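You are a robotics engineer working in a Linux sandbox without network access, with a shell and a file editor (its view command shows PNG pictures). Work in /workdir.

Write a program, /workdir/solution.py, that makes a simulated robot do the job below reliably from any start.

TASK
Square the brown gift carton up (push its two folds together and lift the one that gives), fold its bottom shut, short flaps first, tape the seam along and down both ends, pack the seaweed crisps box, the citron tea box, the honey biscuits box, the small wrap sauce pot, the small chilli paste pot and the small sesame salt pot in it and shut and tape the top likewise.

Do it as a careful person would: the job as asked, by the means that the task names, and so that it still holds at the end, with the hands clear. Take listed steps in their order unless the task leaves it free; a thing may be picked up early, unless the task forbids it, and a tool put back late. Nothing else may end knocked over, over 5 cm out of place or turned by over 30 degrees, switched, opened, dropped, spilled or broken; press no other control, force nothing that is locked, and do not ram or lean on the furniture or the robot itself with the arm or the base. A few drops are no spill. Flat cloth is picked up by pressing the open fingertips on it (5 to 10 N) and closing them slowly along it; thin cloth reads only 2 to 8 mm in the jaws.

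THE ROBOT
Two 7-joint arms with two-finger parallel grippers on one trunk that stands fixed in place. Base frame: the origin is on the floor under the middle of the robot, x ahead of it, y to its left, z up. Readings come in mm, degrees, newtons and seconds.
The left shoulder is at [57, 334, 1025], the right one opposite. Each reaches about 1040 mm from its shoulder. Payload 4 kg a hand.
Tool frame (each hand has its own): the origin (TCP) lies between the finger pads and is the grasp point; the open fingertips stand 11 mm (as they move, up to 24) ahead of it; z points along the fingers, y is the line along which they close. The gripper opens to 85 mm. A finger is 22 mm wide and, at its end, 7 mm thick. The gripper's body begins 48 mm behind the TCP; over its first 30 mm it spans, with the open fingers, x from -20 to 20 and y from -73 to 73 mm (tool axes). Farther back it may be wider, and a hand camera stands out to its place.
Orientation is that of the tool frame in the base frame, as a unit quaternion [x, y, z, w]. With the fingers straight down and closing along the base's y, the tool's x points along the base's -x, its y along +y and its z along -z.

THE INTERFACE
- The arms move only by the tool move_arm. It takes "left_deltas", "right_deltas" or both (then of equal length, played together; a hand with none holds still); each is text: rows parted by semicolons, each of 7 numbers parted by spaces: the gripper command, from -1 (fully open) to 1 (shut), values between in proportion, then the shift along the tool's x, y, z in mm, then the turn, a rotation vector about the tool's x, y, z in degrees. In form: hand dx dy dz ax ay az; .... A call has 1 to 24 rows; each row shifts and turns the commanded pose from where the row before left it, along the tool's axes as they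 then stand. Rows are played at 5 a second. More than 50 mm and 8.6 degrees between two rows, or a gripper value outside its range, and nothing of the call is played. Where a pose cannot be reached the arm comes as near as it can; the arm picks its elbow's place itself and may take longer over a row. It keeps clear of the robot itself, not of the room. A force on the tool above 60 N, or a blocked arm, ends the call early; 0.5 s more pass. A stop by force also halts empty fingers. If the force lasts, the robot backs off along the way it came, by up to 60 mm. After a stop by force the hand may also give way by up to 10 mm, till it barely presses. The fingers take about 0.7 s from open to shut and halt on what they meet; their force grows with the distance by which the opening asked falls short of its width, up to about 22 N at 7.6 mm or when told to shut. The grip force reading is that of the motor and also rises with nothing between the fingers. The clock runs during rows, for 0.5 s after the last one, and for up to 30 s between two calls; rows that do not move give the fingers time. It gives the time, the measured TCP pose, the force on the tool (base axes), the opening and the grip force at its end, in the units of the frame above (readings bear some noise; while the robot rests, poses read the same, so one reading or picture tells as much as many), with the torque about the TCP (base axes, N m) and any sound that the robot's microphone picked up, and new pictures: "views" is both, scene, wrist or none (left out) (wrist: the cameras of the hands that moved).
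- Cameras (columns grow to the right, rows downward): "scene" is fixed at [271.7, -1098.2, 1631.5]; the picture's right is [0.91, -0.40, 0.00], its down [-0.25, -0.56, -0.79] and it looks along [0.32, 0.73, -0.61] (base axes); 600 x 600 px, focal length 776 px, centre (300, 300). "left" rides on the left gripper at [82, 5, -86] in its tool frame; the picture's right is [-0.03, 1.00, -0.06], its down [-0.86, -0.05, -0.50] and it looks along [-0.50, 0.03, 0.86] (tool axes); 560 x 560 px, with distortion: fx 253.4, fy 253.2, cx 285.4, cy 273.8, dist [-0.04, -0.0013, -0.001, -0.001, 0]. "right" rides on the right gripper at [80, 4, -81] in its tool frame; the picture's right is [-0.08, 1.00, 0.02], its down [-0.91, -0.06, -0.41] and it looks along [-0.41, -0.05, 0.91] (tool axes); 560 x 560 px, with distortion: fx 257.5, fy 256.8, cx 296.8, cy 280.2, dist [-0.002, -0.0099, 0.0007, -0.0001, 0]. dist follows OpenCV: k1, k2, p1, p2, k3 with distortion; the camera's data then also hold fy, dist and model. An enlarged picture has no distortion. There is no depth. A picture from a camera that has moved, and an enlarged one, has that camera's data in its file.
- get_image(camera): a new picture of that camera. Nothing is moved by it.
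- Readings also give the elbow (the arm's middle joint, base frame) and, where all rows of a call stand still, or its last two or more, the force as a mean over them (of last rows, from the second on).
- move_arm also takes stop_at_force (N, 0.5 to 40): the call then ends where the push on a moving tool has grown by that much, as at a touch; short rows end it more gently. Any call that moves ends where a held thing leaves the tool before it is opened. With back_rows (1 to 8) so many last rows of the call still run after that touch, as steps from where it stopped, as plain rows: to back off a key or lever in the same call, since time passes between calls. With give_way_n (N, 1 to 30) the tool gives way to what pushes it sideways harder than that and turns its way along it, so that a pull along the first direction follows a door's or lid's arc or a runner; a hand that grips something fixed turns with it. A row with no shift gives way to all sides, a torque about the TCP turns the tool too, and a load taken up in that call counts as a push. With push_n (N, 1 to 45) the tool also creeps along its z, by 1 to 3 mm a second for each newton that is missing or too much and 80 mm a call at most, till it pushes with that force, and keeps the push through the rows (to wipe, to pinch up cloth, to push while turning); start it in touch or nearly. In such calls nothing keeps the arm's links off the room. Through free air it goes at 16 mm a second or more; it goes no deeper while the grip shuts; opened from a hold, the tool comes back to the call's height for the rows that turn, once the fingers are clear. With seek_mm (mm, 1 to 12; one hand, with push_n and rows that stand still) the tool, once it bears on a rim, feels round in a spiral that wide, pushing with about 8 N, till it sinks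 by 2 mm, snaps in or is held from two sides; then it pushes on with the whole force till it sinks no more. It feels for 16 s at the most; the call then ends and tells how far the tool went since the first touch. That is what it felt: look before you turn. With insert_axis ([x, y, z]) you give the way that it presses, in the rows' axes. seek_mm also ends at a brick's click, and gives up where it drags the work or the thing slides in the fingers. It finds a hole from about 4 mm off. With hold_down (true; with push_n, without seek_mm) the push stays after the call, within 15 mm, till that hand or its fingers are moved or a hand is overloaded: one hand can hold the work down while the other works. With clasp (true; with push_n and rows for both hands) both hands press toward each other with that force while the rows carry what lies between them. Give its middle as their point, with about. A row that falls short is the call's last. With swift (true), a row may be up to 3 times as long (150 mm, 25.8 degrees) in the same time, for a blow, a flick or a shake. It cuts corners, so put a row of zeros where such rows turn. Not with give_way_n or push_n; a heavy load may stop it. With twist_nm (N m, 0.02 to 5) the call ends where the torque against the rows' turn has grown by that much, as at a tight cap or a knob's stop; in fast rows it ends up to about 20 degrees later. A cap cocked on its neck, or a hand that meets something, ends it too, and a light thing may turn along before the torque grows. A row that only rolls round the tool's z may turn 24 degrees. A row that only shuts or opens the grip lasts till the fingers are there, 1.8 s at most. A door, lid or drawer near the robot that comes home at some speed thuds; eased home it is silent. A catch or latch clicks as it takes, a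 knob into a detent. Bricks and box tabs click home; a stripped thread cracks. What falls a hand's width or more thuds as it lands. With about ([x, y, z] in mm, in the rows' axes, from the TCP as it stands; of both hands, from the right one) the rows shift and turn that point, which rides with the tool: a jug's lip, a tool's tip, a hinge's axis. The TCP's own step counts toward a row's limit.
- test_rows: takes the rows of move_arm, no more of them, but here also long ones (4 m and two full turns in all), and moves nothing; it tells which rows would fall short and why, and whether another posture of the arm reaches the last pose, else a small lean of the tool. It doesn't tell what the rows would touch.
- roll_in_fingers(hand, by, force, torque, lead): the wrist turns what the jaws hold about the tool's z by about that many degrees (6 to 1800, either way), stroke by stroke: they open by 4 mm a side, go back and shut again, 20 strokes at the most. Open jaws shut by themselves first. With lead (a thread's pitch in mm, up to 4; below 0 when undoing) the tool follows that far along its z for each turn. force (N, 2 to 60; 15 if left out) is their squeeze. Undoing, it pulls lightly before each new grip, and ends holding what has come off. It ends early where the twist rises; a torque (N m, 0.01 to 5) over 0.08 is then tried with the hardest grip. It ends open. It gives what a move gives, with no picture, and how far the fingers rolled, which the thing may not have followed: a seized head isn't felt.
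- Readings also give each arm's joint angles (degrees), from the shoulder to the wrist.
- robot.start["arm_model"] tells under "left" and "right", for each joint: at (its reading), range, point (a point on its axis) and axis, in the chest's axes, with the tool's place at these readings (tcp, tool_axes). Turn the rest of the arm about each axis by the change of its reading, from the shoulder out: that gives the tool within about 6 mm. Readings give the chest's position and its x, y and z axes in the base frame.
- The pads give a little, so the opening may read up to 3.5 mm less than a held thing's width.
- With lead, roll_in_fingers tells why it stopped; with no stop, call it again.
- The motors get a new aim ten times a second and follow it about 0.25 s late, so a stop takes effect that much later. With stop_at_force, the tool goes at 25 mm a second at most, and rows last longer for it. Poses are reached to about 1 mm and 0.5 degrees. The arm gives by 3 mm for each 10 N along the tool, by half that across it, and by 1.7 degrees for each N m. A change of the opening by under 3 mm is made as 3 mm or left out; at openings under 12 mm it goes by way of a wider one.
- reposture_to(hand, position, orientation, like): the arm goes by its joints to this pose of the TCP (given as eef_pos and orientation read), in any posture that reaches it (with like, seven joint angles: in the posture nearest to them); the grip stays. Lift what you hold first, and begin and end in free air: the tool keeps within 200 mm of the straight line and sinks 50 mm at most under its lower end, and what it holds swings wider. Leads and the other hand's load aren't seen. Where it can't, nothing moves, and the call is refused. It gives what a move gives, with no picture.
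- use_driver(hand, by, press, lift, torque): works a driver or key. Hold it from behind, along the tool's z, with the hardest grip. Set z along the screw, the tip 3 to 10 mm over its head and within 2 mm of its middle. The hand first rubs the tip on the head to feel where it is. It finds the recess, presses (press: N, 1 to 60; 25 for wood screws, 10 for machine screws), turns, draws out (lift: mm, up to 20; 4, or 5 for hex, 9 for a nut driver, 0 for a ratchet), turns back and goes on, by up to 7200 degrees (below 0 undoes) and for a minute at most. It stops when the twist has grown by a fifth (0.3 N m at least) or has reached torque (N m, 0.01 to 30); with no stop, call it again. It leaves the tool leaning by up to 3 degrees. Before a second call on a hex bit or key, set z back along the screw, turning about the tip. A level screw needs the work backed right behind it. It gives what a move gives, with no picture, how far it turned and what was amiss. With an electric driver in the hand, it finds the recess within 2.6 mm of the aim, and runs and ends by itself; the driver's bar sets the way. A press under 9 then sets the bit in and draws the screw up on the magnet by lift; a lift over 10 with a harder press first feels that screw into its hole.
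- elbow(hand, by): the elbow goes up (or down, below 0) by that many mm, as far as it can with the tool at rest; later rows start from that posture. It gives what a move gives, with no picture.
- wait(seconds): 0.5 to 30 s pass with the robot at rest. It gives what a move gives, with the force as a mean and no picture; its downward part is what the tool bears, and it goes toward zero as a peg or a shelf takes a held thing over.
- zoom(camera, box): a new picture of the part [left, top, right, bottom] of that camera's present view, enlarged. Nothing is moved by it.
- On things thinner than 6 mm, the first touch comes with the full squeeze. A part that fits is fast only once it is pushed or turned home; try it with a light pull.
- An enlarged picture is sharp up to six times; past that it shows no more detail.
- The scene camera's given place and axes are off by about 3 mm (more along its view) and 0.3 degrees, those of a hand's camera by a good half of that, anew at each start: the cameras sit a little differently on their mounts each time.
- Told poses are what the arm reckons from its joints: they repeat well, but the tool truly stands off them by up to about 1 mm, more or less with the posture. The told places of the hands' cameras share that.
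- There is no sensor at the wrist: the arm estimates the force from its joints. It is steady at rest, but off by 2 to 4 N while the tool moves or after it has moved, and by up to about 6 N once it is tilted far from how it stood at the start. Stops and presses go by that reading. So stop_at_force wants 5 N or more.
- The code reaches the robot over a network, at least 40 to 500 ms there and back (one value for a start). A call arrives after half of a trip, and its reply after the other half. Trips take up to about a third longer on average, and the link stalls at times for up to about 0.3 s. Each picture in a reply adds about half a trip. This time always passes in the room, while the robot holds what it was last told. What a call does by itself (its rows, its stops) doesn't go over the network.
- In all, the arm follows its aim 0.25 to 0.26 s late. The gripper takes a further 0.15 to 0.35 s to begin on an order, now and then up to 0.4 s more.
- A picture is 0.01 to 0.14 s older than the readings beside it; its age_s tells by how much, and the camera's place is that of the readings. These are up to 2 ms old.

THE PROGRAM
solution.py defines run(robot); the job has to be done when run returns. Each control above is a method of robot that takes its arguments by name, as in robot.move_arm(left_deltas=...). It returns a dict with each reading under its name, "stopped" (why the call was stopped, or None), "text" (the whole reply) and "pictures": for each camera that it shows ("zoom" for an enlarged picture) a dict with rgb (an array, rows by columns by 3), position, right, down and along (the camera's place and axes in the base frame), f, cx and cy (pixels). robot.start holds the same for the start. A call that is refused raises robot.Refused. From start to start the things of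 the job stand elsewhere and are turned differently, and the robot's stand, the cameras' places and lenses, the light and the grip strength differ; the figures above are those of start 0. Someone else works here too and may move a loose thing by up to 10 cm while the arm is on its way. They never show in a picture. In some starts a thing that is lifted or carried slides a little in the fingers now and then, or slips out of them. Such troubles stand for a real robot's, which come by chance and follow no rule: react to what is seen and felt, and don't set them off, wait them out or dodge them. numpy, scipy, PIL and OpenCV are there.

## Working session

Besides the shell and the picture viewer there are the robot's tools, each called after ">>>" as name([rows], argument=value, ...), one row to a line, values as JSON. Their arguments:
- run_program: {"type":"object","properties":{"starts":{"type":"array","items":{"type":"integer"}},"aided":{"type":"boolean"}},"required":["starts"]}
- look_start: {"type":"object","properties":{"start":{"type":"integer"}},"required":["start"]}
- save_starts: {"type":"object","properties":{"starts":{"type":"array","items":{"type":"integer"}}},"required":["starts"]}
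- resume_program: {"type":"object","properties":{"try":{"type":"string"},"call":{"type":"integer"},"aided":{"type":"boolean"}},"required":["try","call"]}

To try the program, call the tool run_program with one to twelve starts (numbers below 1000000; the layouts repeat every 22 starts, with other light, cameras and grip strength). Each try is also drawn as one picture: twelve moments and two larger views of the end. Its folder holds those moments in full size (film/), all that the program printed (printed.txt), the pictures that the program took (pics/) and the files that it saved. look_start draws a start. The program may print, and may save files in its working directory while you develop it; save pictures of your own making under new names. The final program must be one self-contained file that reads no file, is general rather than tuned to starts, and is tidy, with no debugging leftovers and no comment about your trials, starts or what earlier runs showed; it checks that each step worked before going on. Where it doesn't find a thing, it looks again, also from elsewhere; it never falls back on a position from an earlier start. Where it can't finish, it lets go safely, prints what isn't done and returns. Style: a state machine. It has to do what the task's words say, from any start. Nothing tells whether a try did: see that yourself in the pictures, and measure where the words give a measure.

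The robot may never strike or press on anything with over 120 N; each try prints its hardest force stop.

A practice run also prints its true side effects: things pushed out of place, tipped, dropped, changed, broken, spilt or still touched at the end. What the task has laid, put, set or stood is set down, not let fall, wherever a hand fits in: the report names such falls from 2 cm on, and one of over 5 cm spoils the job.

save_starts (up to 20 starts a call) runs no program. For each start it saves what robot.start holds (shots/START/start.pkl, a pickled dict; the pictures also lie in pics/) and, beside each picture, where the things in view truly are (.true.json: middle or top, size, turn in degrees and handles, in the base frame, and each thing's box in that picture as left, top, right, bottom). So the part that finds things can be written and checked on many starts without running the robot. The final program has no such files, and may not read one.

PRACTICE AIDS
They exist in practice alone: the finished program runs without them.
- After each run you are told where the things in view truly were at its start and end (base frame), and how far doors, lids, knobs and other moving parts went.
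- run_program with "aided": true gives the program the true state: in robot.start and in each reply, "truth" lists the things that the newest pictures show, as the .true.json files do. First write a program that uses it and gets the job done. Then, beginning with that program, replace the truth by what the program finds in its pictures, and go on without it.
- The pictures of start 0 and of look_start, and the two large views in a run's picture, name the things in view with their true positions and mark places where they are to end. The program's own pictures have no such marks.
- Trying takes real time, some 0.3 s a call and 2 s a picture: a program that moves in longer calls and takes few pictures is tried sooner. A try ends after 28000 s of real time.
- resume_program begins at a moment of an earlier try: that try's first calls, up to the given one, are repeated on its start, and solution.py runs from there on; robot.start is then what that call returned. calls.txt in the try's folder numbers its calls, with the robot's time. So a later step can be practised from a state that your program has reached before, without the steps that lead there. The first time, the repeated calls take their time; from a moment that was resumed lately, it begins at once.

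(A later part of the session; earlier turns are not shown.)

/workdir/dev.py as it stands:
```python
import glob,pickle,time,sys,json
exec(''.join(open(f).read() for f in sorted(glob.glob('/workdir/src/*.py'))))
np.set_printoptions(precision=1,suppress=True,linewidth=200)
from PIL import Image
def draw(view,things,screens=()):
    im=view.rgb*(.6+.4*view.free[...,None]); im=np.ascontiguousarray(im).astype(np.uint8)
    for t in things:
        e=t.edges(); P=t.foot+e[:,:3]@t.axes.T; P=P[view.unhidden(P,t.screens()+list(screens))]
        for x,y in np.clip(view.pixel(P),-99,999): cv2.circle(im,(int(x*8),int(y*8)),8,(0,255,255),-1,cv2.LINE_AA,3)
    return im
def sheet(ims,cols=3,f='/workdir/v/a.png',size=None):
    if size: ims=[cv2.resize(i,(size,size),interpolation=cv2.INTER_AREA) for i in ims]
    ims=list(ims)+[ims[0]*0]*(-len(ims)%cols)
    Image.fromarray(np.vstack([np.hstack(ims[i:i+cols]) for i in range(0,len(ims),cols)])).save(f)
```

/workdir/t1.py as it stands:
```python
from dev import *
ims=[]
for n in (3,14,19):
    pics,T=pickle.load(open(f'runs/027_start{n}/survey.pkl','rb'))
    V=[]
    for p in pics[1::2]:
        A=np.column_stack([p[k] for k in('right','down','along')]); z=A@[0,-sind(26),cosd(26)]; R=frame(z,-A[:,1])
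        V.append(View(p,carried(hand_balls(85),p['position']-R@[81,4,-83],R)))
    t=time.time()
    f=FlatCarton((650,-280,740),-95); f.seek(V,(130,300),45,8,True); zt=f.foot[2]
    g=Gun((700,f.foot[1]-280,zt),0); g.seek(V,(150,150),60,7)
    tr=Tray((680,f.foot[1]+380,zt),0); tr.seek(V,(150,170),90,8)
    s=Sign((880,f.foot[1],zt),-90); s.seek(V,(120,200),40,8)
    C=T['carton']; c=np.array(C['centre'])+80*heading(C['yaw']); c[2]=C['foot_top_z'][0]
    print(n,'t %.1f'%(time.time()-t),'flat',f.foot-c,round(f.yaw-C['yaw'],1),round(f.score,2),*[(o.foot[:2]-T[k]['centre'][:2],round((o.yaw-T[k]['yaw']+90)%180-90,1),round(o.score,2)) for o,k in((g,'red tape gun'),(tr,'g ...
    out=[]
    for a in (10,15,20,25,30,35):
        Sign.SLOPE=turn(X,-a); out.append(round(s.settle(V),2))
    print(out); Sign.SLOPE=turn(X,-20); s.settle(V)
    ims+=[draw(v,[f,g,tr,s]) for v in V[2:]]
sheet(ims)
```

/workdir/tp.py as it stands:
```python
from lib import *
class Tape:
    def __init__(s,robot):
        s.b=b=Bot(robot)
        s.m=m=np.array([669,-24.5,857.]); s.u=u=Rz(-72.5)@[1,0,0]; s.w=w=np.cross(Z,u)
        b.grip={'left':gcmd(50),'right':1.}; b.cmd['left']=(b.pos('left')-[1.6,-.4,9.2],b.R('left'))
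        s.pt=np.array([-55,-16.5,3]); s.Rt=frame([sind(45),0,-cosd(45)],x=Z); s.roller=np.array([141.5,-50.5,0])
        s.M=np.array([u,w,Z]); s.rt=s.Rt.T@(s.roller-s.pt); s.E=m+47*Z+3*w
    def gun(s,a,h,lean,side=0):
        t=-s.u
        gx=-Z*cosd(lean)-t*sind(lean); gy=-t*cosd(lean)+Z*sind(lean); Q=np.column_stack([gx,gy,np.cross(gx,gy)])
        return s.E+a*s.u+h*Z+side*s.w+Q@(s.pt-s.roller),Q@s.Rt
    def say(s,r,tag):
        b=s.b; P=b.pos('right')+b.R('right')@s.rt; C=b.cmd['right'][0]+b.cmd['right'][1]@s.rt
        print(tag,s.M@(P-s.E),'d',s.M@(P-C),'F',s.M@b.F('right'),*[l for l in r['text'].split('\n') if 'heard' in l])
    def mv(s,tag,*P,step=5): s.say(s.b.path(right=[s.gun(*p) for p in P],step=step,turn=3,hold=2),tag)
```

View /workdir/v/a.png

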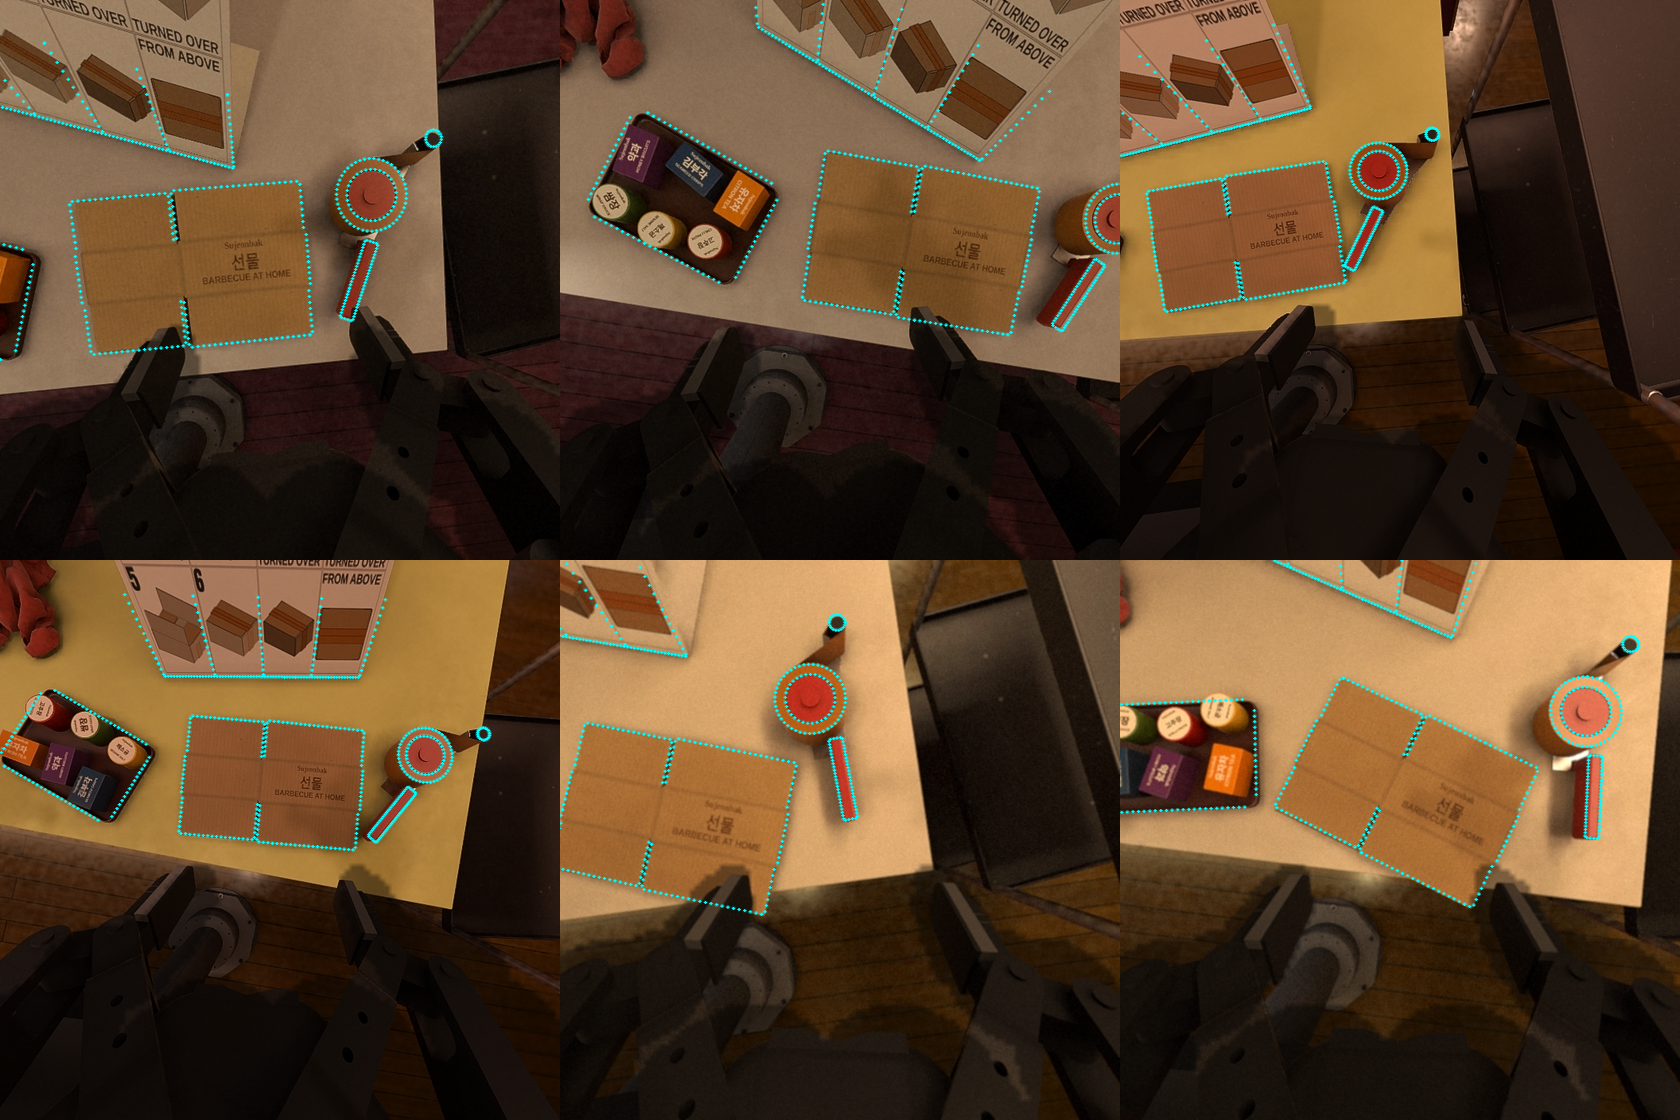

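```bash
cd /workdir; ls; wc -l src/*.py dev.py t1.py lib.py tp.py
```

```text
__pycache__
dev.py
last.sh
lib.py
mont.py
pics
runs
shots
solution.py
src
start0
t1.py
tab.py
top.py
tp.py
v
  125 src/a_base.py
  276 src/b_robot.py
  220 src/c_sight.py
   14 dev.py
   21 t1.py
  180 lib.py
   16 tp.py
  852 total
```

```bash
cd /workdir; cat src/a_base.py src/b_robot.py
```

```text
"""Square up a flat gift carton, shut and tape its bottom, pack six goods, shut and tape its top.

Lengths are in mm and angles in degrees. A pose is a pair (position, rotation matrix) in the base frame.
Everything is found with the hand cameras, by fitting the edges of simple models to their pictures.
"""
from collections import namedtuple
from itertools import product

import cv2
import numpy as np
from scipy.spatial.transform import Rotation

HANDS = ('left', 'right')
SIDE = {'left': -1, 'right': 1}
OTHER = {'left': 'right', 'right': 'left'}
X, Y, UP = np.eye(3)


class Trouble(Exception):
    """A step did not come off."""


# ---------------------------------------------------------------- geometry

Solid = namedtuple('Solid', 'centre axes half')


def sind(angle):
    return np.sin(np.radians(angle))


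def cosd(angle):
    return np.cos(np.radians(angle))


def norm(vector):
    return np.linalg.norm(vector, axis=-1)


def unit(vector):
    vector = np.asarray(vector, float)
    return vector / norm(vector)[..., None]


def turn(axis, angle):
    return Rotation.from_rotvec(unit(axis) * np.radians(angle)).as_matrix()


def heading(yaw):
    return np.array([cosd(yaw), sind(yaw), 0.0])


def yaw_of(vector):
    return np.degrees(np.arctan2(vector[1], vector[0]))


def frame(z, x):
    """The rotation with this z axis whose x axis is as near to x as can be."""
    z = unit(z)
    x = unit(x - (x @ z) * z)
    return np.column_stack([x, np.cross(z, x), z])


def steps(start, end, step):
    """Evenly spaced values from start to end, both included."""
    return np.linspace(start, end, 1 + max(1, int(np.ceil(abs(end - start) / step))))


def block(centre, size, axes=np.eye(3)):
    return Solid(np.asarray(centre, float), axes, np.asarray(size, float) / 2)


def placed(solids, position, axes):
    return [Solid(position + axes @ s.centre, axes @ s.axes, s.half) for s in solids]


def carried(balls, positions, rotations):
    """Balls (x, y, z, radius) of a moving frame, in the base frame at each of its poses."""
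    centres = balls[:, :3] @ np.swapaxes(rotations, -1, -2) + np.asarray(positions)[..., None, :]
    return np.concatenate([centres, np.broadcast_to(balls[:, 3:], centres.shape[:-1] + (1,))], -1)


def gap_to_solids(balls, solids):
    gap = np.full(balls.shape[:-2], 999.0)
    for solid in solids:
        outside = np.abs((balls[..., :3] - solid.centre) @ solid.axes) - solid.half
        distance = norm(np.maximum(outside, 0)) + np.minimum(outside.max(-1), 0)
        gap = np.minimum(gap, (distance - balls[..., 3]).min(-1))
    return gap


def gap_to_balls(balls, others):
    a, b = balls[..., :3], others[:, :3]
    distance = np.sqrt(np.abs((a * a).sum(-1)[..., None] + (b * b).sum(-1) - 2 * a @ b.T))
    return (distance - balls[..., 3:] - others[:, 3]).min((-1, -2))


def pose_change(a, b):
    """Shift and rotation vector (degrees) that lead from pose a to pose b, in the axes of a."""
    return a[1].T @ (b[0] - a[0]), np.degrees(Rotation.from_matrix(a[1].T @ b[1]).as_rotvec())


def fill_in(paths, step, twist):
    """Subdivide equally long lists of poses in step with each other; their first poses are left out."""
    filled = [[] for _ in paths]
    for i in range(len(paths[0]) - 1):
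        changes = [pose_change(path[i], path[i + 1]) for path in paths]
        count = max(1, int(np.ceil(max(max(norm(d) / step, norm(r) / twist) for d, r in changes))))
        shares = np.arange(1, count + 1)[:, None] / count
        for out, path, (shift, spin) in zip(filled, paths, changes):
            position, axes = path[i]
            spins = Rotation.from_rotvec(np.radians(spin) * shares).as_matrix()
            out += zip(position + shares * (axes @ shift), axes @ spins)
    return filled


def shifted(pose, offset):
    return pose[0] + offset, pose[1]


def backed(pose, distance):
    """The pose drawn back along its own z axis."""
    return shifted(pose, -distance * pose[1][:, 2])


# ---------------------------------------------------------------- the robot

def fingertip(width):
    """How far the fingertips stand ahead of the TCP at this opening."""
    return np.sqrt(57.15 ** 2 - (width / 2 - 5) ** 2) - 32.1


def touching(point, axes, push, width=0):
    """The pose in which the fingertips, centred on the point, reach just as far as it along the push."""
    lead = 11 * abs(axes[:, 0] @ push) + (width / 2 + 7) * abs(axes[:, 1] @ push)
    return point - lead * push - fingertip(width) * axes[:, 2], axes


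def hand_balls(width):
    """Balls that fill the gripper, its camera and the wrist, in the tool frame."""
    pad, tip = width / 2, fingertip(width)
    knuckle, joint = np.array([pad + 25, tip - 50]), np.array([55 + pad / 6, -63 - 0.565 * pad])
    half = [(x, pad + 3.5, tip - 3.5, 3.5) for x in (-7.5, 7.5)]
    half += [(x, pad + 6.5, tip - back, 6.5) for x in (-4.5, 4.5) for back in (12, 22, 32)]
    half += [(x, *place, 8) for x in (-7, 7) for place in np.linspace(knuckle, joint, 4)]
    half += [(0, pad + 14, tip - 44, 11), (0, 18, -68, 20), (0, 35, -85, 20), (45, 20, -156, 28)]
    half += [(-41, 8, -94, 13), (-41, 8, -112, 13)]
    middle = [(0, 0, -108, 38), (85, 0, -101, 22), (62, 0, -132, 18), (58, 0, -156, 24)]
    middle += [(0, 0, -back, 47) for back in (150, 190, 230, 270)]
    return np.array(half + [(x, -y, z, r) for x, y, z, r in half] + middle, float)


class Arm:
    """Kinematics of one arm; postures are rows of joint angles in radians."""

    def __init__(self, model, chest):
        self.rest = np.radians(model['at'])
        self.low, self.high = np.radians(model['range']).T
        self.low[:3], self.high[[0, 2]] = np.radians([-130, -30, -140]), np.radians([130, 140])
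        self.points, self.tcp = np.array(model['point']) + chest, np.array(model['tcp']) + chest
        self.axes, self.shoulder = unit(model['axis']), self.points[1]
        self.tool = Rotation.from_matrix(np.array(model['tool_axes']).T).as_matrix()
        self.cross = np.array([np.cross(np.eye(3), axis) for axis in self.axes])

    def forward(self, postures):
        """Tool positions, tool rotations, joint places and joint axes."""
        change = (np.atleast_2d(postures) - self.rest)[..., None, None]
        spins = np.eye(3) + np.sin(change) * self.cross + (1 - np.cos(change)) * (self.cross @ self.cross)
        rotation, offset = np.tile(np.eye(3), (len(change), 1, 1)), 0.0
        places, axes = np.empty((2, len(change), 7, 3))
        for i in range(7):
            places[:, i], axes[:, i] = rotation @ self.points[i] + offset, rotation @ self.axes[i]
            rotation = rotation @ spins[:, i]
            offset = places[:, i] - rotation @ self.points[i]
        return rotation @ self.tcp + offset, rotation @ self.tool, places, axes

    def solve(self, postures, pose, rounds):
        """Draw the postures to the pose; gives them and how far each falls short."""
        for left in range(rounds, -1, -1):
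            tool, rotation, places, axes = self.forward(postures)
            spin = Rotation.from_matrix(pose[1] @ rotation.transpose(0, 2, 1)).as_rotvec()
            error = np.hstack([(pose[0] - tool) / 300, spin])
            if not left or norm(error).max() < 1e-3:
                return postures, 300 * norm(error)
            jacobian = np.concatenate([np.cross(axes, tool[:, None] - places) / 300, axes], 2)
            damped = jacobian.transpose(0, 2, 1) @ jacobian + 2e-3 * np.eye(6)
            move = (jacobian @ np.linalg.solve(damped, error[..., None]))[..., 0]
            postures = postures + move * np.minimum(1, 0.5 / (np.abs(move).max(1, keepdims=True) + 1e-9))

    def ease(self, postures, short):
        """Degrees to spare before a joint's end, a stretched elbow, a straight wrist or a low elbow."""
        spare = np.degrees(np.minimum(postures - self.low, self.high - postures)).min(1)
        elbow_height = self.forward(postures)[2][:, 3, 2] - self.shoulder[2]
        bends = np.degrees(np.abs(postures))
        spare = np.min([spare, bends[:, 3] - 15, bends[:, 5] + 5, (elbow_height + 40) / 6], 0)
        return np.where(short < 3, np.minimum(spare, 30), -50 - short)

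    def follow(self, poses, seeds=None):
        """Ways of the joints through the poses, and the ease of each, the easiest first."""
        if seeds is None:
            seeds = np.random.default_rng(0).uniform([-1.5, .2, -1.5, .5, -3, -2, -3], [1.5, 1.4, 1.5, 2.2, 3, 2, 3], (90, 7))
        postures, short = self.solve(np.atleast_2d(seeds), poses[0], 35)
        postures = (postures + np.pi) % (2 * np.pi) - np.pi
        ease = self.ease(postures, short)
        keep = np.argsort(-ease)[:max(1, (ease > 0).sum())]
        ways, ease = [postures[keep]], ease[keep]
        for pose in fill_in([poses], 50, 14)[0]:
            postures, short = self.solve(ways[-1], pose, 5)
            ways.append(postures)
            ease = np.minimum(ease, self.ease(postures, short))
        order = np.argsort(-ease)
        return np.stack(ways, 1)[order], ease[order]

    def balls(self, postures, hand):
        """Balls that fill the arm and the hand at each posture."""
        tool, rotation, places, _ = self.forward(postures)
        links = np.concatenate([np.linspace(places[:, a], places[:, b], 7, axis=1) for a, b in ((1, 3), (3, 5))], 1)
        links = np.concatenate([links, np.full(links.shape[:2] + (1,), 56.0)], 2)
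        return np.concatenate([links, carried(hand, tool, rotation)], 1)


class Rig:
    """The two arms: what they were told, what they read, and how they get about."""

    def __init__(self, robot):
        self.robot, self.reading, self.heard = robot, dict(robot.start), ''
        chest = np.array(robot.start['chest position'])
        self.arm = {h: Arm(robot.start['arm_model'][h], chest) for h in HANDS}
        self.trunk = block(chest - 500 * UP, (300, 900, 960))
        self.aim = {h: self.pose(h) for h in HANDS}
        self.opening = {h: self.width(h) for h in HANDS}
        self.load = {h: np.empty((0, 4)) for h in HANDS}

    def call(self, name, **arguments):
        reply = getattr(self.robot, name)(**arguments)
        self.reading.update(reply)
        self.heard += ' '.join(line for line in reply['text'].split('\n') if line.startswith('heard'))
        return reply

    def pose(self, hand):
        rotation = Rotation.from_quat(self.reading[hand + '_orientation']).as_matrix()
        return np.array(self.reading[hand + '_eef_pos'], float), rotation

    def posture(self, hand):
        return np.radians(self.reading[hand + '_joint angles'])

    def width(self, hand):
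        return float(np.clip(self.reading[hand + '_width'], 0, 85))

    def force(self, hand):
        return np.array(self.reading[hand + '_wrist_force'], float)

    def lag(self, hand, point=np.zeros(3)):
        """How far a point of the tool is held back from its aim: a fine measure of contact."""
        (position, axes), (aim, aim_axes) = self.pose(hand), self.aim[hand]
        return position + axes @ point - aim - aim_axes @ point

    def hand(self, hand):
        return np.vstack([hand_balls(self.width(hand)), self.load[hand]])

    def balls(self, hand):
        return self.arm[hand].balls(self.posture(hand), self.hand(hand))[0]

    def move(self, paths, step=25, twist=7, rest=0, stop_at_force=None):
        """Lead the hands through their lists of poses, by at most step and twist a row.

        With stop_at_force it tells whether the move ended at a touch; any other early end is a Trouble.
        """
        filled = fill_in([[self.aim[h]] + list(path) for h, path in paths.items()], step, twist)
        filled = [path + path[-1:] * rest for path in filled]
        for first in range(0, len(filled[0]), 24):
            arguments = {'stop_at_force': stop_at_force} if stop_at_force else {}
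            for hand, path in zip(paths, filled):
                rows = []
                for pose in path[first:first + 24]:
                    row = (1 - self.opening[hand] / 42.5, *np.concatenate(pose_change(self.aim[hand], pose)))
                    rows.append(' '.join('%.4f' % value for value in row))
                    self.aim[hand] = pose
                arguments[hand + '_deltas'] = ';'.join(rows)
            reply = self.call('move_arm', **arguments)
            why = reply['stopped'] or ('out of reach' in reply['text'] and 'a pose was out of reach')
            if why:
                touched = 'as was asked' in why
                self.aim.update({h: self.pose(h) for h in (paths if touched else HANDS)})
                if not touched:
                    raise Trouble(why)
                return True
        return False

    def go(self, hand, *poses, **options):
        return self.move({hand: poses}, **options)

    def shift(self, hand, offset, **options):
        return self.go(hand, shifted(self.aim[hand], offset), **options)

    def jaws(self, **widths):
        widths = {h: width for h, width in widths.items() if abs(width - self.opening[h]) > 0.5}
        if widths:
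            self.opening.update(widths)
            self.move({h: [self.aim[h]] for h in widths})

    def wait(self, seconds):
        self.call('wait', seconds=seconds)

    def room(self, hand, postures, solids):
        """The arm's least distance from the solids, the trunk and the other arm at each posture."""
        balls = self.arm[hand].balls(postures, self.hand(hand))
        trunk = gap_to_solids(balls[:, 5:], [self.trunk])
        return np.min([gap_to_solids(balls, solids), trunk, gap_to_balls(balls, self.balls(OTHER[hand])) - 10], 0)

    def best(self, hand, options, solids, width, wanted=12):
        """Of options (choice, cost, poses), the choice whose poses are clear and easy, and its merit."""
        arm, rated = self.arm[hand], []
        balls = np.vstack([hand_balls(width), self.load[hand]])
        for choice, cost, poses in options:
            reach = max(norm(backed(pose, 310)[0] - arm.shoulder) for pose in poses)
            if reach < 728:
                along = poses[:1] + fill_in([poses], 12, 10)[0]
                gap = gap_to_solids(carried(balls, *map(np.array, zip(*along))), solids).min()
                rated.append((2 * min(gap - wanted, 0) + 8 * min(gap, 0) - cost, choice, poses))
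        winner = None, -np.inf
        for merit, choice, poses in sorted(rated, key=lambda entry: -entry[0])[:40]:
            if merit > winner[1] + 1:
                ease = arm.follow(poses)[1][0]
                merit += min(ease - 18, 0)
                if ease > 1 and merit > winner[1]:
                    winner = choice, merit
        return winner

    def approach(self, hand, poses, solids):
        """Bring the hand to the first pose, in a posture from which it can go through the others."""
        ways, ease = self.arm[hand].follow(poses)
        ways, ease, now = ways[ease > 0], ease[ease > 0], self.posture(hand)
        if not len(ways):
            raise Trouble('the %s hand cannot reach its work' % hand)
        room = np.array([self.room(hand, way[::3], []).min() for way in ways])
        elbow = self.arm[hand].forward(ways[:, 0])[2][:, 3, 2]
        merit = np.minimum(ease, 22) + np.minimum(room, 60) / 3 + elbow / 40 - 1.5 * np.abs(ways[:, 0] - now).max(1)
        for i in np.argsort(-merit)[:5]:
            if self.travel(hand, ways[i, 0], poses[0], solids):
                return
        raise Trouble('the %s hand finds no free way to its work' % hand)

    def travel(self, hand, goal, pose, solids):
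        """Go to a posture by the joints, round whatever is in the way."""
        arm, start = self.arm[hand], self.posture(hand)
        ends = self.room(hand, np.array([start, goal]), solids)
        scatter = np.random.default_rng(0).normal(size=(160, 7)) * np.linspace(0, 0.8, 160)[:, None]
        for via in np.clip((start + goal) / 2 + scatter, arm.low + 0.1, arm.high - 0.1):
            if self.room(hand, via, solids)[0] < min(30, ends.min() - 3):
                continue
            count = 3 + int(np.abs([via - start, via - goal]).max() / 0.09)
            way = np.vstack([np.linspace(start, via, count)[:-1], np.linspace(via, goal, count)])
            tool, rotation = arm.forward(way)[:2]
            needed = np.min([ends[0] - 3 + norm(tool - tool[0]) / 8, ends[1] - 3 + norm(tool - tool[-1]) / 8], 0)
            if (self.room(hand, way, solids) >= np.minimum(needed, 30)).all():
                break
        else:
            return False
        rotation[-1], tool[-1] = pose[1], pose[0]
        for i in self.waypoints(way, tool):
            try:
                reply = self.call('reposture_to', hand=hand, position=tool[i].tolist(), like=np.degrees(way[i]).tolist(),
                                  orientation=Rotation.from_matrix(rotation[i]).as_quat().tolist())
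            except self.robot.Refused:
                return False
            self.aim[hand] = self.pose(hand) if reply['stopped'] else (tool[i], rotation[i])
            if reply['stopped']:
                raise Trouble(reply['stopped'])
        return True

    @staticmethod
    def waypoints(way, tool):
        """Cut a way into pieces that are straight for the joints and nearly so for the tool."""
        first = 0
        for i in range(2, len(way)):
            bend = np.abs(np.linspace(way[first], way[i], i + 1 - first) - way[first:i + 1]).max()
            stray = norm(np.linspace(tool[first], tool[i], i + 1 - first) - tool[first:i + 1]).max()
            sag = min(tool[first, 2], tool[i, 2]) - tool[first:i + 1, 2].min()
            if bend > 0.01 or stray > 140 or sag > 30:
                first = i - 1
                yield first
        yield len(way) - 1

    def view(self, hand, centre=None, radius=0):
        """A picture from the hand's camera, enlarged to what lies within the radius of the centre."""
        lens = self.robot.start['pictures'][hand]
        box = [0, 0, *lens['rgb'].shape[1::-1]]
        if centre is not None:
            position, axes = self.pose(hand)
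            start = Rotation.from_quat(self.robot.start[hand + '_orientation']).as_matrix()
            ray = start @ axes.T @ (centre - position) + self.robot.start[hand + '_eef_pos'] - lens['position']
            depth = max(ray @ lens['along'], 1)
            half = int(np.clip(lens['f'] * radius * norm(ray) / depth ** 2, 50, box[2] / 2))
            spot = lens['f'] * np.array([ray @ lens['right'], ray @ lens['down']]) / depth + (lens['cx'], lens['cy'])
            column, row = np.clip(spot, half, box[2] - half).astype(int).tolist()
            box = [column - half, row - half, column + half, row + half]
        picture = self.call('zoom', camera=hand, box=box)['pictures']['zoom']
        return View(picture, np.vstack([self.balls(h) for h in HANDS]))
```

```bash
cd /workdir; cat src/c_sight.py dev.py t1.py solution.py
```

```text
# ---------------------------------------------------------------- sight

class View:
    """A picture without distortion, its camera, and a map of its edges that leaves out the robot."""

    def __init__(self, picture, robot_balls):
        self.rgb = picture['rgb'].astype(np.float32)
        self.eye = np.asarray(picture['position'], float)
        self.axes = np.column_stack([picture[key] for key in ('right', 'down', 'along')])
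        self.focal, self.middle = picture['f'], np.array([picture['cx'], picture['cy']]) - 0.5
        rows, columns = self.rgb.shape[:2]
        pixels = np.stack(np.meshgrid(np.arange(2, columns, 5), np.arange(2, rows, 5)), -1)
        rays = unit(np.dstack([(pixels - self.middle) / self.focal, np.ones(pixels.shape[:2])])) @ self.axes.T
        to_ball, radius = robot_balls[:, :3] - self.eye, robot_balls[:, 3] + 5
        ahead = to_ball @ self.axes[:, 2] > 25
        hidden = (rays @ to_ball[ahead].T > np.sqrt(np.abs(norm(to_ball) ** 2 - radius ** 2))[ahead]).any(-1)
        self.free = cv2.resize((~hidden).astype(np.float32), (columns, rows))
        self.maps = {0: self.edge_map() * self.free[..., None]}

    def edge_map(self):
        """Each edge as a vector at twice the angle of its normal, of length up to 1 whatever its contrast."""
        smooth = cv2.GaussianBlur(np.log(self.rgb + 40), (0, 0), 1.1)
        gx, gy = cv2.Sobel(smooth, -1, 1, 0, scale=1 / 8), cv2.Sobel(smooth, -1, 0, 1, scale=1 / 8)
        xx, xy, yy = (gx * gx).sum(2), (gx * gy).sum(2), (gy * gy).sum(2)
        scale = cv2.dilate(xx + yy, np.ones((5, 5))) + 12 * np.median(xx + yy) + 1e-4
        return np.dstack([(xx - yy) / scale, 2 * xy / scale])

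    def pixel(self, points):
        local = (points - self.eye) @ self.axes
        return self.focal * local[..., :2] / np.maximum(local[..., 2:], 1e-2) + self.middle

    def read(self, image, points):
        """The image's values at the points; zero outside the picture."""
        pixels = np.clip(self.pixel(points), -9, 9999).astype(np.float32)
        values = cv2.remap(image, pixels.reshape(-1, pixels.shape[-2], 2), None, cv2.INTER_LINEAR)
        return values.reshape(points.shape[:-1] + image.shape[2:])

    def unhidden(self, points, solids):
        seen = np.ones(len(points), bool)
        for solid in solids:
            start, ray = (points - solid.centre) @ solid.axes, (self.eye - points) @ solid.axes + 1e-9
            a, b = (solid.half - 0.4 - start) / ray, (0.4 - solid.half - start) / ray
            seen &= np.maximum(np.minimum(a, b).max(1), 0) > np.minimum(np.maximum(a, b).min(1), 1)
        return seen

    def match(self, points, directions, blur):
        """How well the picture bears out an edge at each point (-1 to 1), within about blur mm."""
        sigma = blur * self.focal / norm(points.reshape(-1, 3)[::7].mean(0) - self.eye)
        level = int(np.clip(np.round(2 * np.log2(sigma + 1e-3) + 1), 0, 10))
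        if level not in self.maps:
            sigma = 2 ** ((level - 1) / 2)
            self.maps[level] = cv2.GaussianBlur(self.maps[0], (0, 0), sigma) * np.hypot(1, sigma / 2).item()
        edges = self.read(self.maps[level], points)
        dx, dy = np.moveaxis(self.pixel(points + directions) - self.pixel(points), -1, 0)
        agreement = (edges[..., 0] * (dy * dy - dx * dx) - edges[..., 1] * 2 * dx * dy) / (dx * dx + dy * dy + 1e-9)
        return np.tanh(1.3 * agreement)


def line(*corners, spacing=9):
    """Points along a chain of straight edges, each with its direction: rows of six numbers."""
    parts = []
    for a, b in zip(np.array(corners[:-1], float), np.array(corners[1:], float)):
        count = max(1, int(norm(b - a) / spacing))
        points = a + (b - a) * (np.arange(count)[:, None] + 0.5) / count
        parts.append(np.hstack([points, np.tile(unit(b - a), (count, 1))]))
    return np.vstack(parts)


def circle(centre, radius, spacing=7):
    angles = np.linspace(0, 360, int(2 * np.pi * radius / spacing), endpoint=False)
    return np.array([(*(centre + radius * heading(a)), *heading(a + 90)) for a in angles])


def outline(solid, spacing=9):
    """The edges of a solid, but for very short ones."""
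    parts = []
    for axis in np.flatnonzero(solid.half > 5):
        count = int(2 * solid.half[axis] / spacing)
        grid = np.array(list(product((2 * np.arange(count) + 1) / count - 1, (-1, 1), (-1, 1))))
        points = solid.centre + np.roll(grid, axis, 1) * solid.half @ solid.axes.T
        parts.append(np.hstack([points, np.tile(solid.axes[:, axis], (len(points), 1))]))
    return np.vstack(parts)


class Thing:
    """Something on the table: its foot point, its yaw, and its shape in its own upright frame."""

    def __init__(self, foot, yaw):
        self.foot, self.yaw, self.score = np.array(foot, float), float(yaw), 0.0

    @property
    def axes(self):
        return turn(UP, self.yaw)

    def at(self, x, y, z):
        return self.foot + self.axes @ (x, y, z)

    def shape(self):
        """Solids that hold the thing."""
        raise NotImplementedError

    def solids(self):
        return placed(self.shape(), self.foot, self.axes)

    def edges(self):
        return np.vstack([outline(solid) for solid in self.shape()])

    def screens(self):
        """Solids that hide its own edges."""
        return self.solids()

    def rate(self, views, places, blur, screens=()):
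        """For each place (x, y, z, yaw), the share of the thing's edges that the views bear out."""
        edges, axes, screens = self.edges(), self.axes, self.screens() + list(screens)
        spins = Rotation.from_rotvec(np.radians(places[:, 3:]) * UP).as_matrix().transpose(0, 2, 1)
        total, seen, expected = np.zeros(len(places)), np.zeros(len(places)), 1
        for view in views:
            shown = edges[view.unhidden(self.foot + edges[:, :3] @ axes.T, screens)]
            shown = shown[np.random.default_rng(0).permutation(len(shown))[:max(70, 120000 // len(places))]]
            expected += len(shown)
            for first in range(0, len(places) if len(shown) else 0, 4000):
                part = slice(first, first + 4000)
                points = shown[:, :3] @ spins[part] + places[part, None, :3]
                total[part] += view.match(points, shown[:, 3:] @ spins[part], blur).sum(1)
                seen[part] += view.read(view.free, points).sum(1)
        return total / (0.7 * seen + 0.3 * expected)

    def settle(self, views, blurs=(3, 1.5, 0.7), rise=False, screens=()):
        """Move the thing to where it fits best nearby; with rise, also up or down."""
        lever = np.radians(norm(self.edges()[:, :2]).max())
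        moves = np.array(list(product((0, -1, 1), (0, -1, 1), (0, -1, 1) if rise else (0,), (0, -1 / lever, 1 / lever))))
        for blur in blurs:
            for _ in range(6):
                places = np.append(self.foot, self.yaw) + np.vstack([moves * blur / 3, moves * blur])
                scores = self.rate(views, places, blur, screens)
                best = scores.argmax()
                self.foot, self.yaw, self.score = places[best, :3], places[best, 3], scores[best]
                if best == 0:
                    break
        return self.score

    def seek(self, views, reach, swing, blur=6, rise=False, screens=()):
        """Search within reach (x, y) and swing of the thing's present place."""
        lever = np.radians(norm(self.edges()[:, :2]).mean())
        spans = [steps(-r, r, 1.5 * blur) for r in np.broadcast_to(reach, 2)]
        moves = np.array(list(product(*spans, (0,), steps(-swing, swing, 1.7 * blur / lever) if swing else (0,))))
        starts = [np.append(self.foot, self.yaw)]
        places = starts[0] + moves
        scores = self.rate(views, places, blur, screens)
        for _ in range(4):
            starts.append(places[scores.argmax()])
            scores[norm((places - starts[-1]) * (1, 1, 1, lever)) < 3 * blur] = -9
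        fits = []
        for place in starts:
            self.foot, self.yaw = place[:3], place[3]
            self.settle(views, (0.6 * blur, 1.5), rise, screens)
            fits.append((self.score, self.foot, self.yaw))
        self.score, self.foot, self.yaw = max(fits, key=lambda fit: fit[0])
        return self.settle(views, (0.7,), rise, screens)


class FlatCarton(Thing):
    """The folded carton: x runs from its left fold to its right one, y toward its top flaps."""

    def shape(self):
        return [block((0, 0, 6), (370, 252, 12))]

    def screens(self):
        return []

    def edges(self):
        parts = [line((-186, -42, 6), (-186, 42, 6)), line((186, -45, 12), (186, 45, 12))]
        for s in (-1, 1):
            parts.append(line((-182.5, 45 * s, 7), (-182.5, 123 * s, 7), (-27.5, 123 * s, 12.5), (-27.5, 45 * s, 12.5)))
            parts.append(line((-22.5, 47 * s, 12.5), (-22.5, 126.5 * s, 12.5), (182.5, 126.5 * s, 12.5), (182.5, 47 * s, 12.5)))
        return np.vstack(parts)


class Gun(Thing):
    """The tape gun on its side: x runs from its handle to its nose."""
    ROLLER = np.array([141.5, -50.5, 32.0])
    ROLLER_RADIUS = 12

    def shape(self):
        roll = [block((36, 10, 29), (105, 44, 58), turn(UP, yaw)) for yaw in (0, 45, 90, 135)]
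        return roll + [block((-88, -16.5, 29), (130, 22, 34)), block((112, -32, 29), (84, 62, 58)),
                       block((-20, -17, 2), (56, 50, 4))]

    def screens(self):
        return []

    def edges(self):
        handle = line((-151, -27, 43), (-25, -27, 43), (-25, -6, 43), (-151, -6, 43), (-151, -27, 43), spacing=5)
        return np.vstack([handle, circle((36, 10, 55), 52.5), circle((36, 10, 55), 37), circle((141.5, -50.5, 57), 12, 4)])


class Tray(Thing):
    def shape(self):
        return [block((0, 0, 6), (180, 250, 12))]

    def edges(self):
        return np.vstack([line((90 * s, -110, 12), (90 * s, 110, 12)) for s in (-1, 1)] +
                         [line((-75, 125 * s, 12), (75, 125 * s, 12)) for s in (-1, 1)])


class Sign(Thing):
    """The instruction board behind the work: x runs along its lower edge, y away from its reader."""
    SLOPE = turn(X, -20)

    def shape(self):
        return [block(self.SLOPE @ (0, 40, 150), (425, 80, 300), self.SLOPE)]

    def screens(self):
        return []

    def edges(self):
        rules = [line((x, 0, 0), (x, 0, 0) + self.SLOPE @ (0, 0, 120)) for x in (-209, -103, 0, 103, 209)]
        return np.vstack(rules + [line((-210, 0, 1), (210, 0, 1), spacing=6)])


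import glob,pickle,time,sys,json
exec(''.join(open(f).read() for f in sorted(glob.glob('/workdir/src/*.py'))))
np.set_printoptions(precision=1,suppress=True,linewidth=200)
from PIL import Image
def draw(view,things,screens=()):
    im=view.rgb*(.6+.4*view.free[...,None]); im=np.ascontiguousarray(im).astype(np.uint8)
    for t in things:
        e=t.edges(); P=t.foot+e[:,:3]@t.axes.T; P=P[view.unhidden(P,t.screens()+list(screens))]
        for x,y in np.clip(view.pixel(P),-99,999): cv2.circle(im,(int(x*8),int(y*8)),8,(0,255,255),-1,cv2.LINE_AA,3)
    return im
def sheet(ims,cols=3,f='/workdir/v/a.png',size=None):
    if size: ims=[cv2.resize(i,(size,size),interpolation=cv2.INTER_AREA) for i in ims]
    ims=list(ims)+[ims[0]*0]*(-len(ims)%cols)
    Image.fromarray(np.vstack([np.hstack(ims[i:i+cols]) for i in range(0,len(ims),cols)])).save(f)
from dev import *
ims=[]
for n in (3,14,19):
    pics,T=pickle.load(open(f'runs/027_start{n}/survey.pkl','rb'))
    V=[]
    for p in pics[1::2]:
        A=np.column_stack([p[k] for k in('right','down','along')]); z=A@[0,-sind(26),cosd(26)]; R=frame(z,-A[:,1])
        V.append(View(p,carried(hand_balls(85),p['position']-R@[81,4,-83],R)))
    t=time.time()
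    f=FlatCarton((650,-280,740),-95); f.seek(V,(130,300),45,8,True); zt=f.foot[2]
    g=Gun((700,f.foot[1]-280,zt),0); g.seek(V,(150,150),60,7)
    tr=Tray((680,f.foot[1]+380,zt),0); tr.seek(V,(150,170),90,8)
    s=Sign((880,f.foot[1],zt),-90); s.seek(V,(120,200),40,8)
    C=T['carton']; c=np.array(C['centre'])+80*heading(C['yaw']); c[2]=C['foot_top_z'][0]
    print(n,'t %.1f'%(time.time()-t),'flat',f.foot-c,round(f.yaw-C['yaw'],1),round(f.score,2),*[(o.foot[:2]-T[k]['centre'][:2],round((o.yaw-T[k]['yaw']+90)%180-90,1),round(o.score,2)) for o,k in((g,'red tape gun'),(tr,'goods tray')) if k in T],s.foot,s.yaw,s.score)
    out=[]
    for a in (10,15,20,25,30,35):
        Sign.SLOPE=turn(X,-a); out.append(round(s.settle(V),2))
    print(out); Sign.SLOPE=turn(X,-20); s.settle(V)
    ims+=[draw(v,[f,g,tr,s]) for v in V[2:]]
sheet(ims)
import sys; sys.path.insert(0,'/workdir')
from lib import *
def run(robot):
    b=Bot(robot); pics=[]
    for h,ys in(('left',(220,-30)),('right',(-550,-280))):
        for y in ys:
            d=unit([500,y-(334 if h=='left' else -334),0]); d=unit(d+[1,0,0])
            R=frame(-Z*cosd(27)+d*sind(27),x=d); p=np.array([570,y,1150])-R@[81,0,-83]
            ready(b,h,[(p,R),(p,R)]); pics.append(b.img(h)); pics.append(b.zoom(h,[0,0,560,560]))
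        if h=='left': b.by(h,np.array([-50,250,0]))
    r=robot.test_rows(right_deltas='0 0 0 100 0 0 0;0 0 0 600 0 0 0;0 0 0 -600 0 0 300'); print(r)
    r=robot.test_rows(right_deltas='0 0 0 100 0 0 0'); print(r)
    pickle.dump((pics,b.T),open('survey.pkl','wb'))
```

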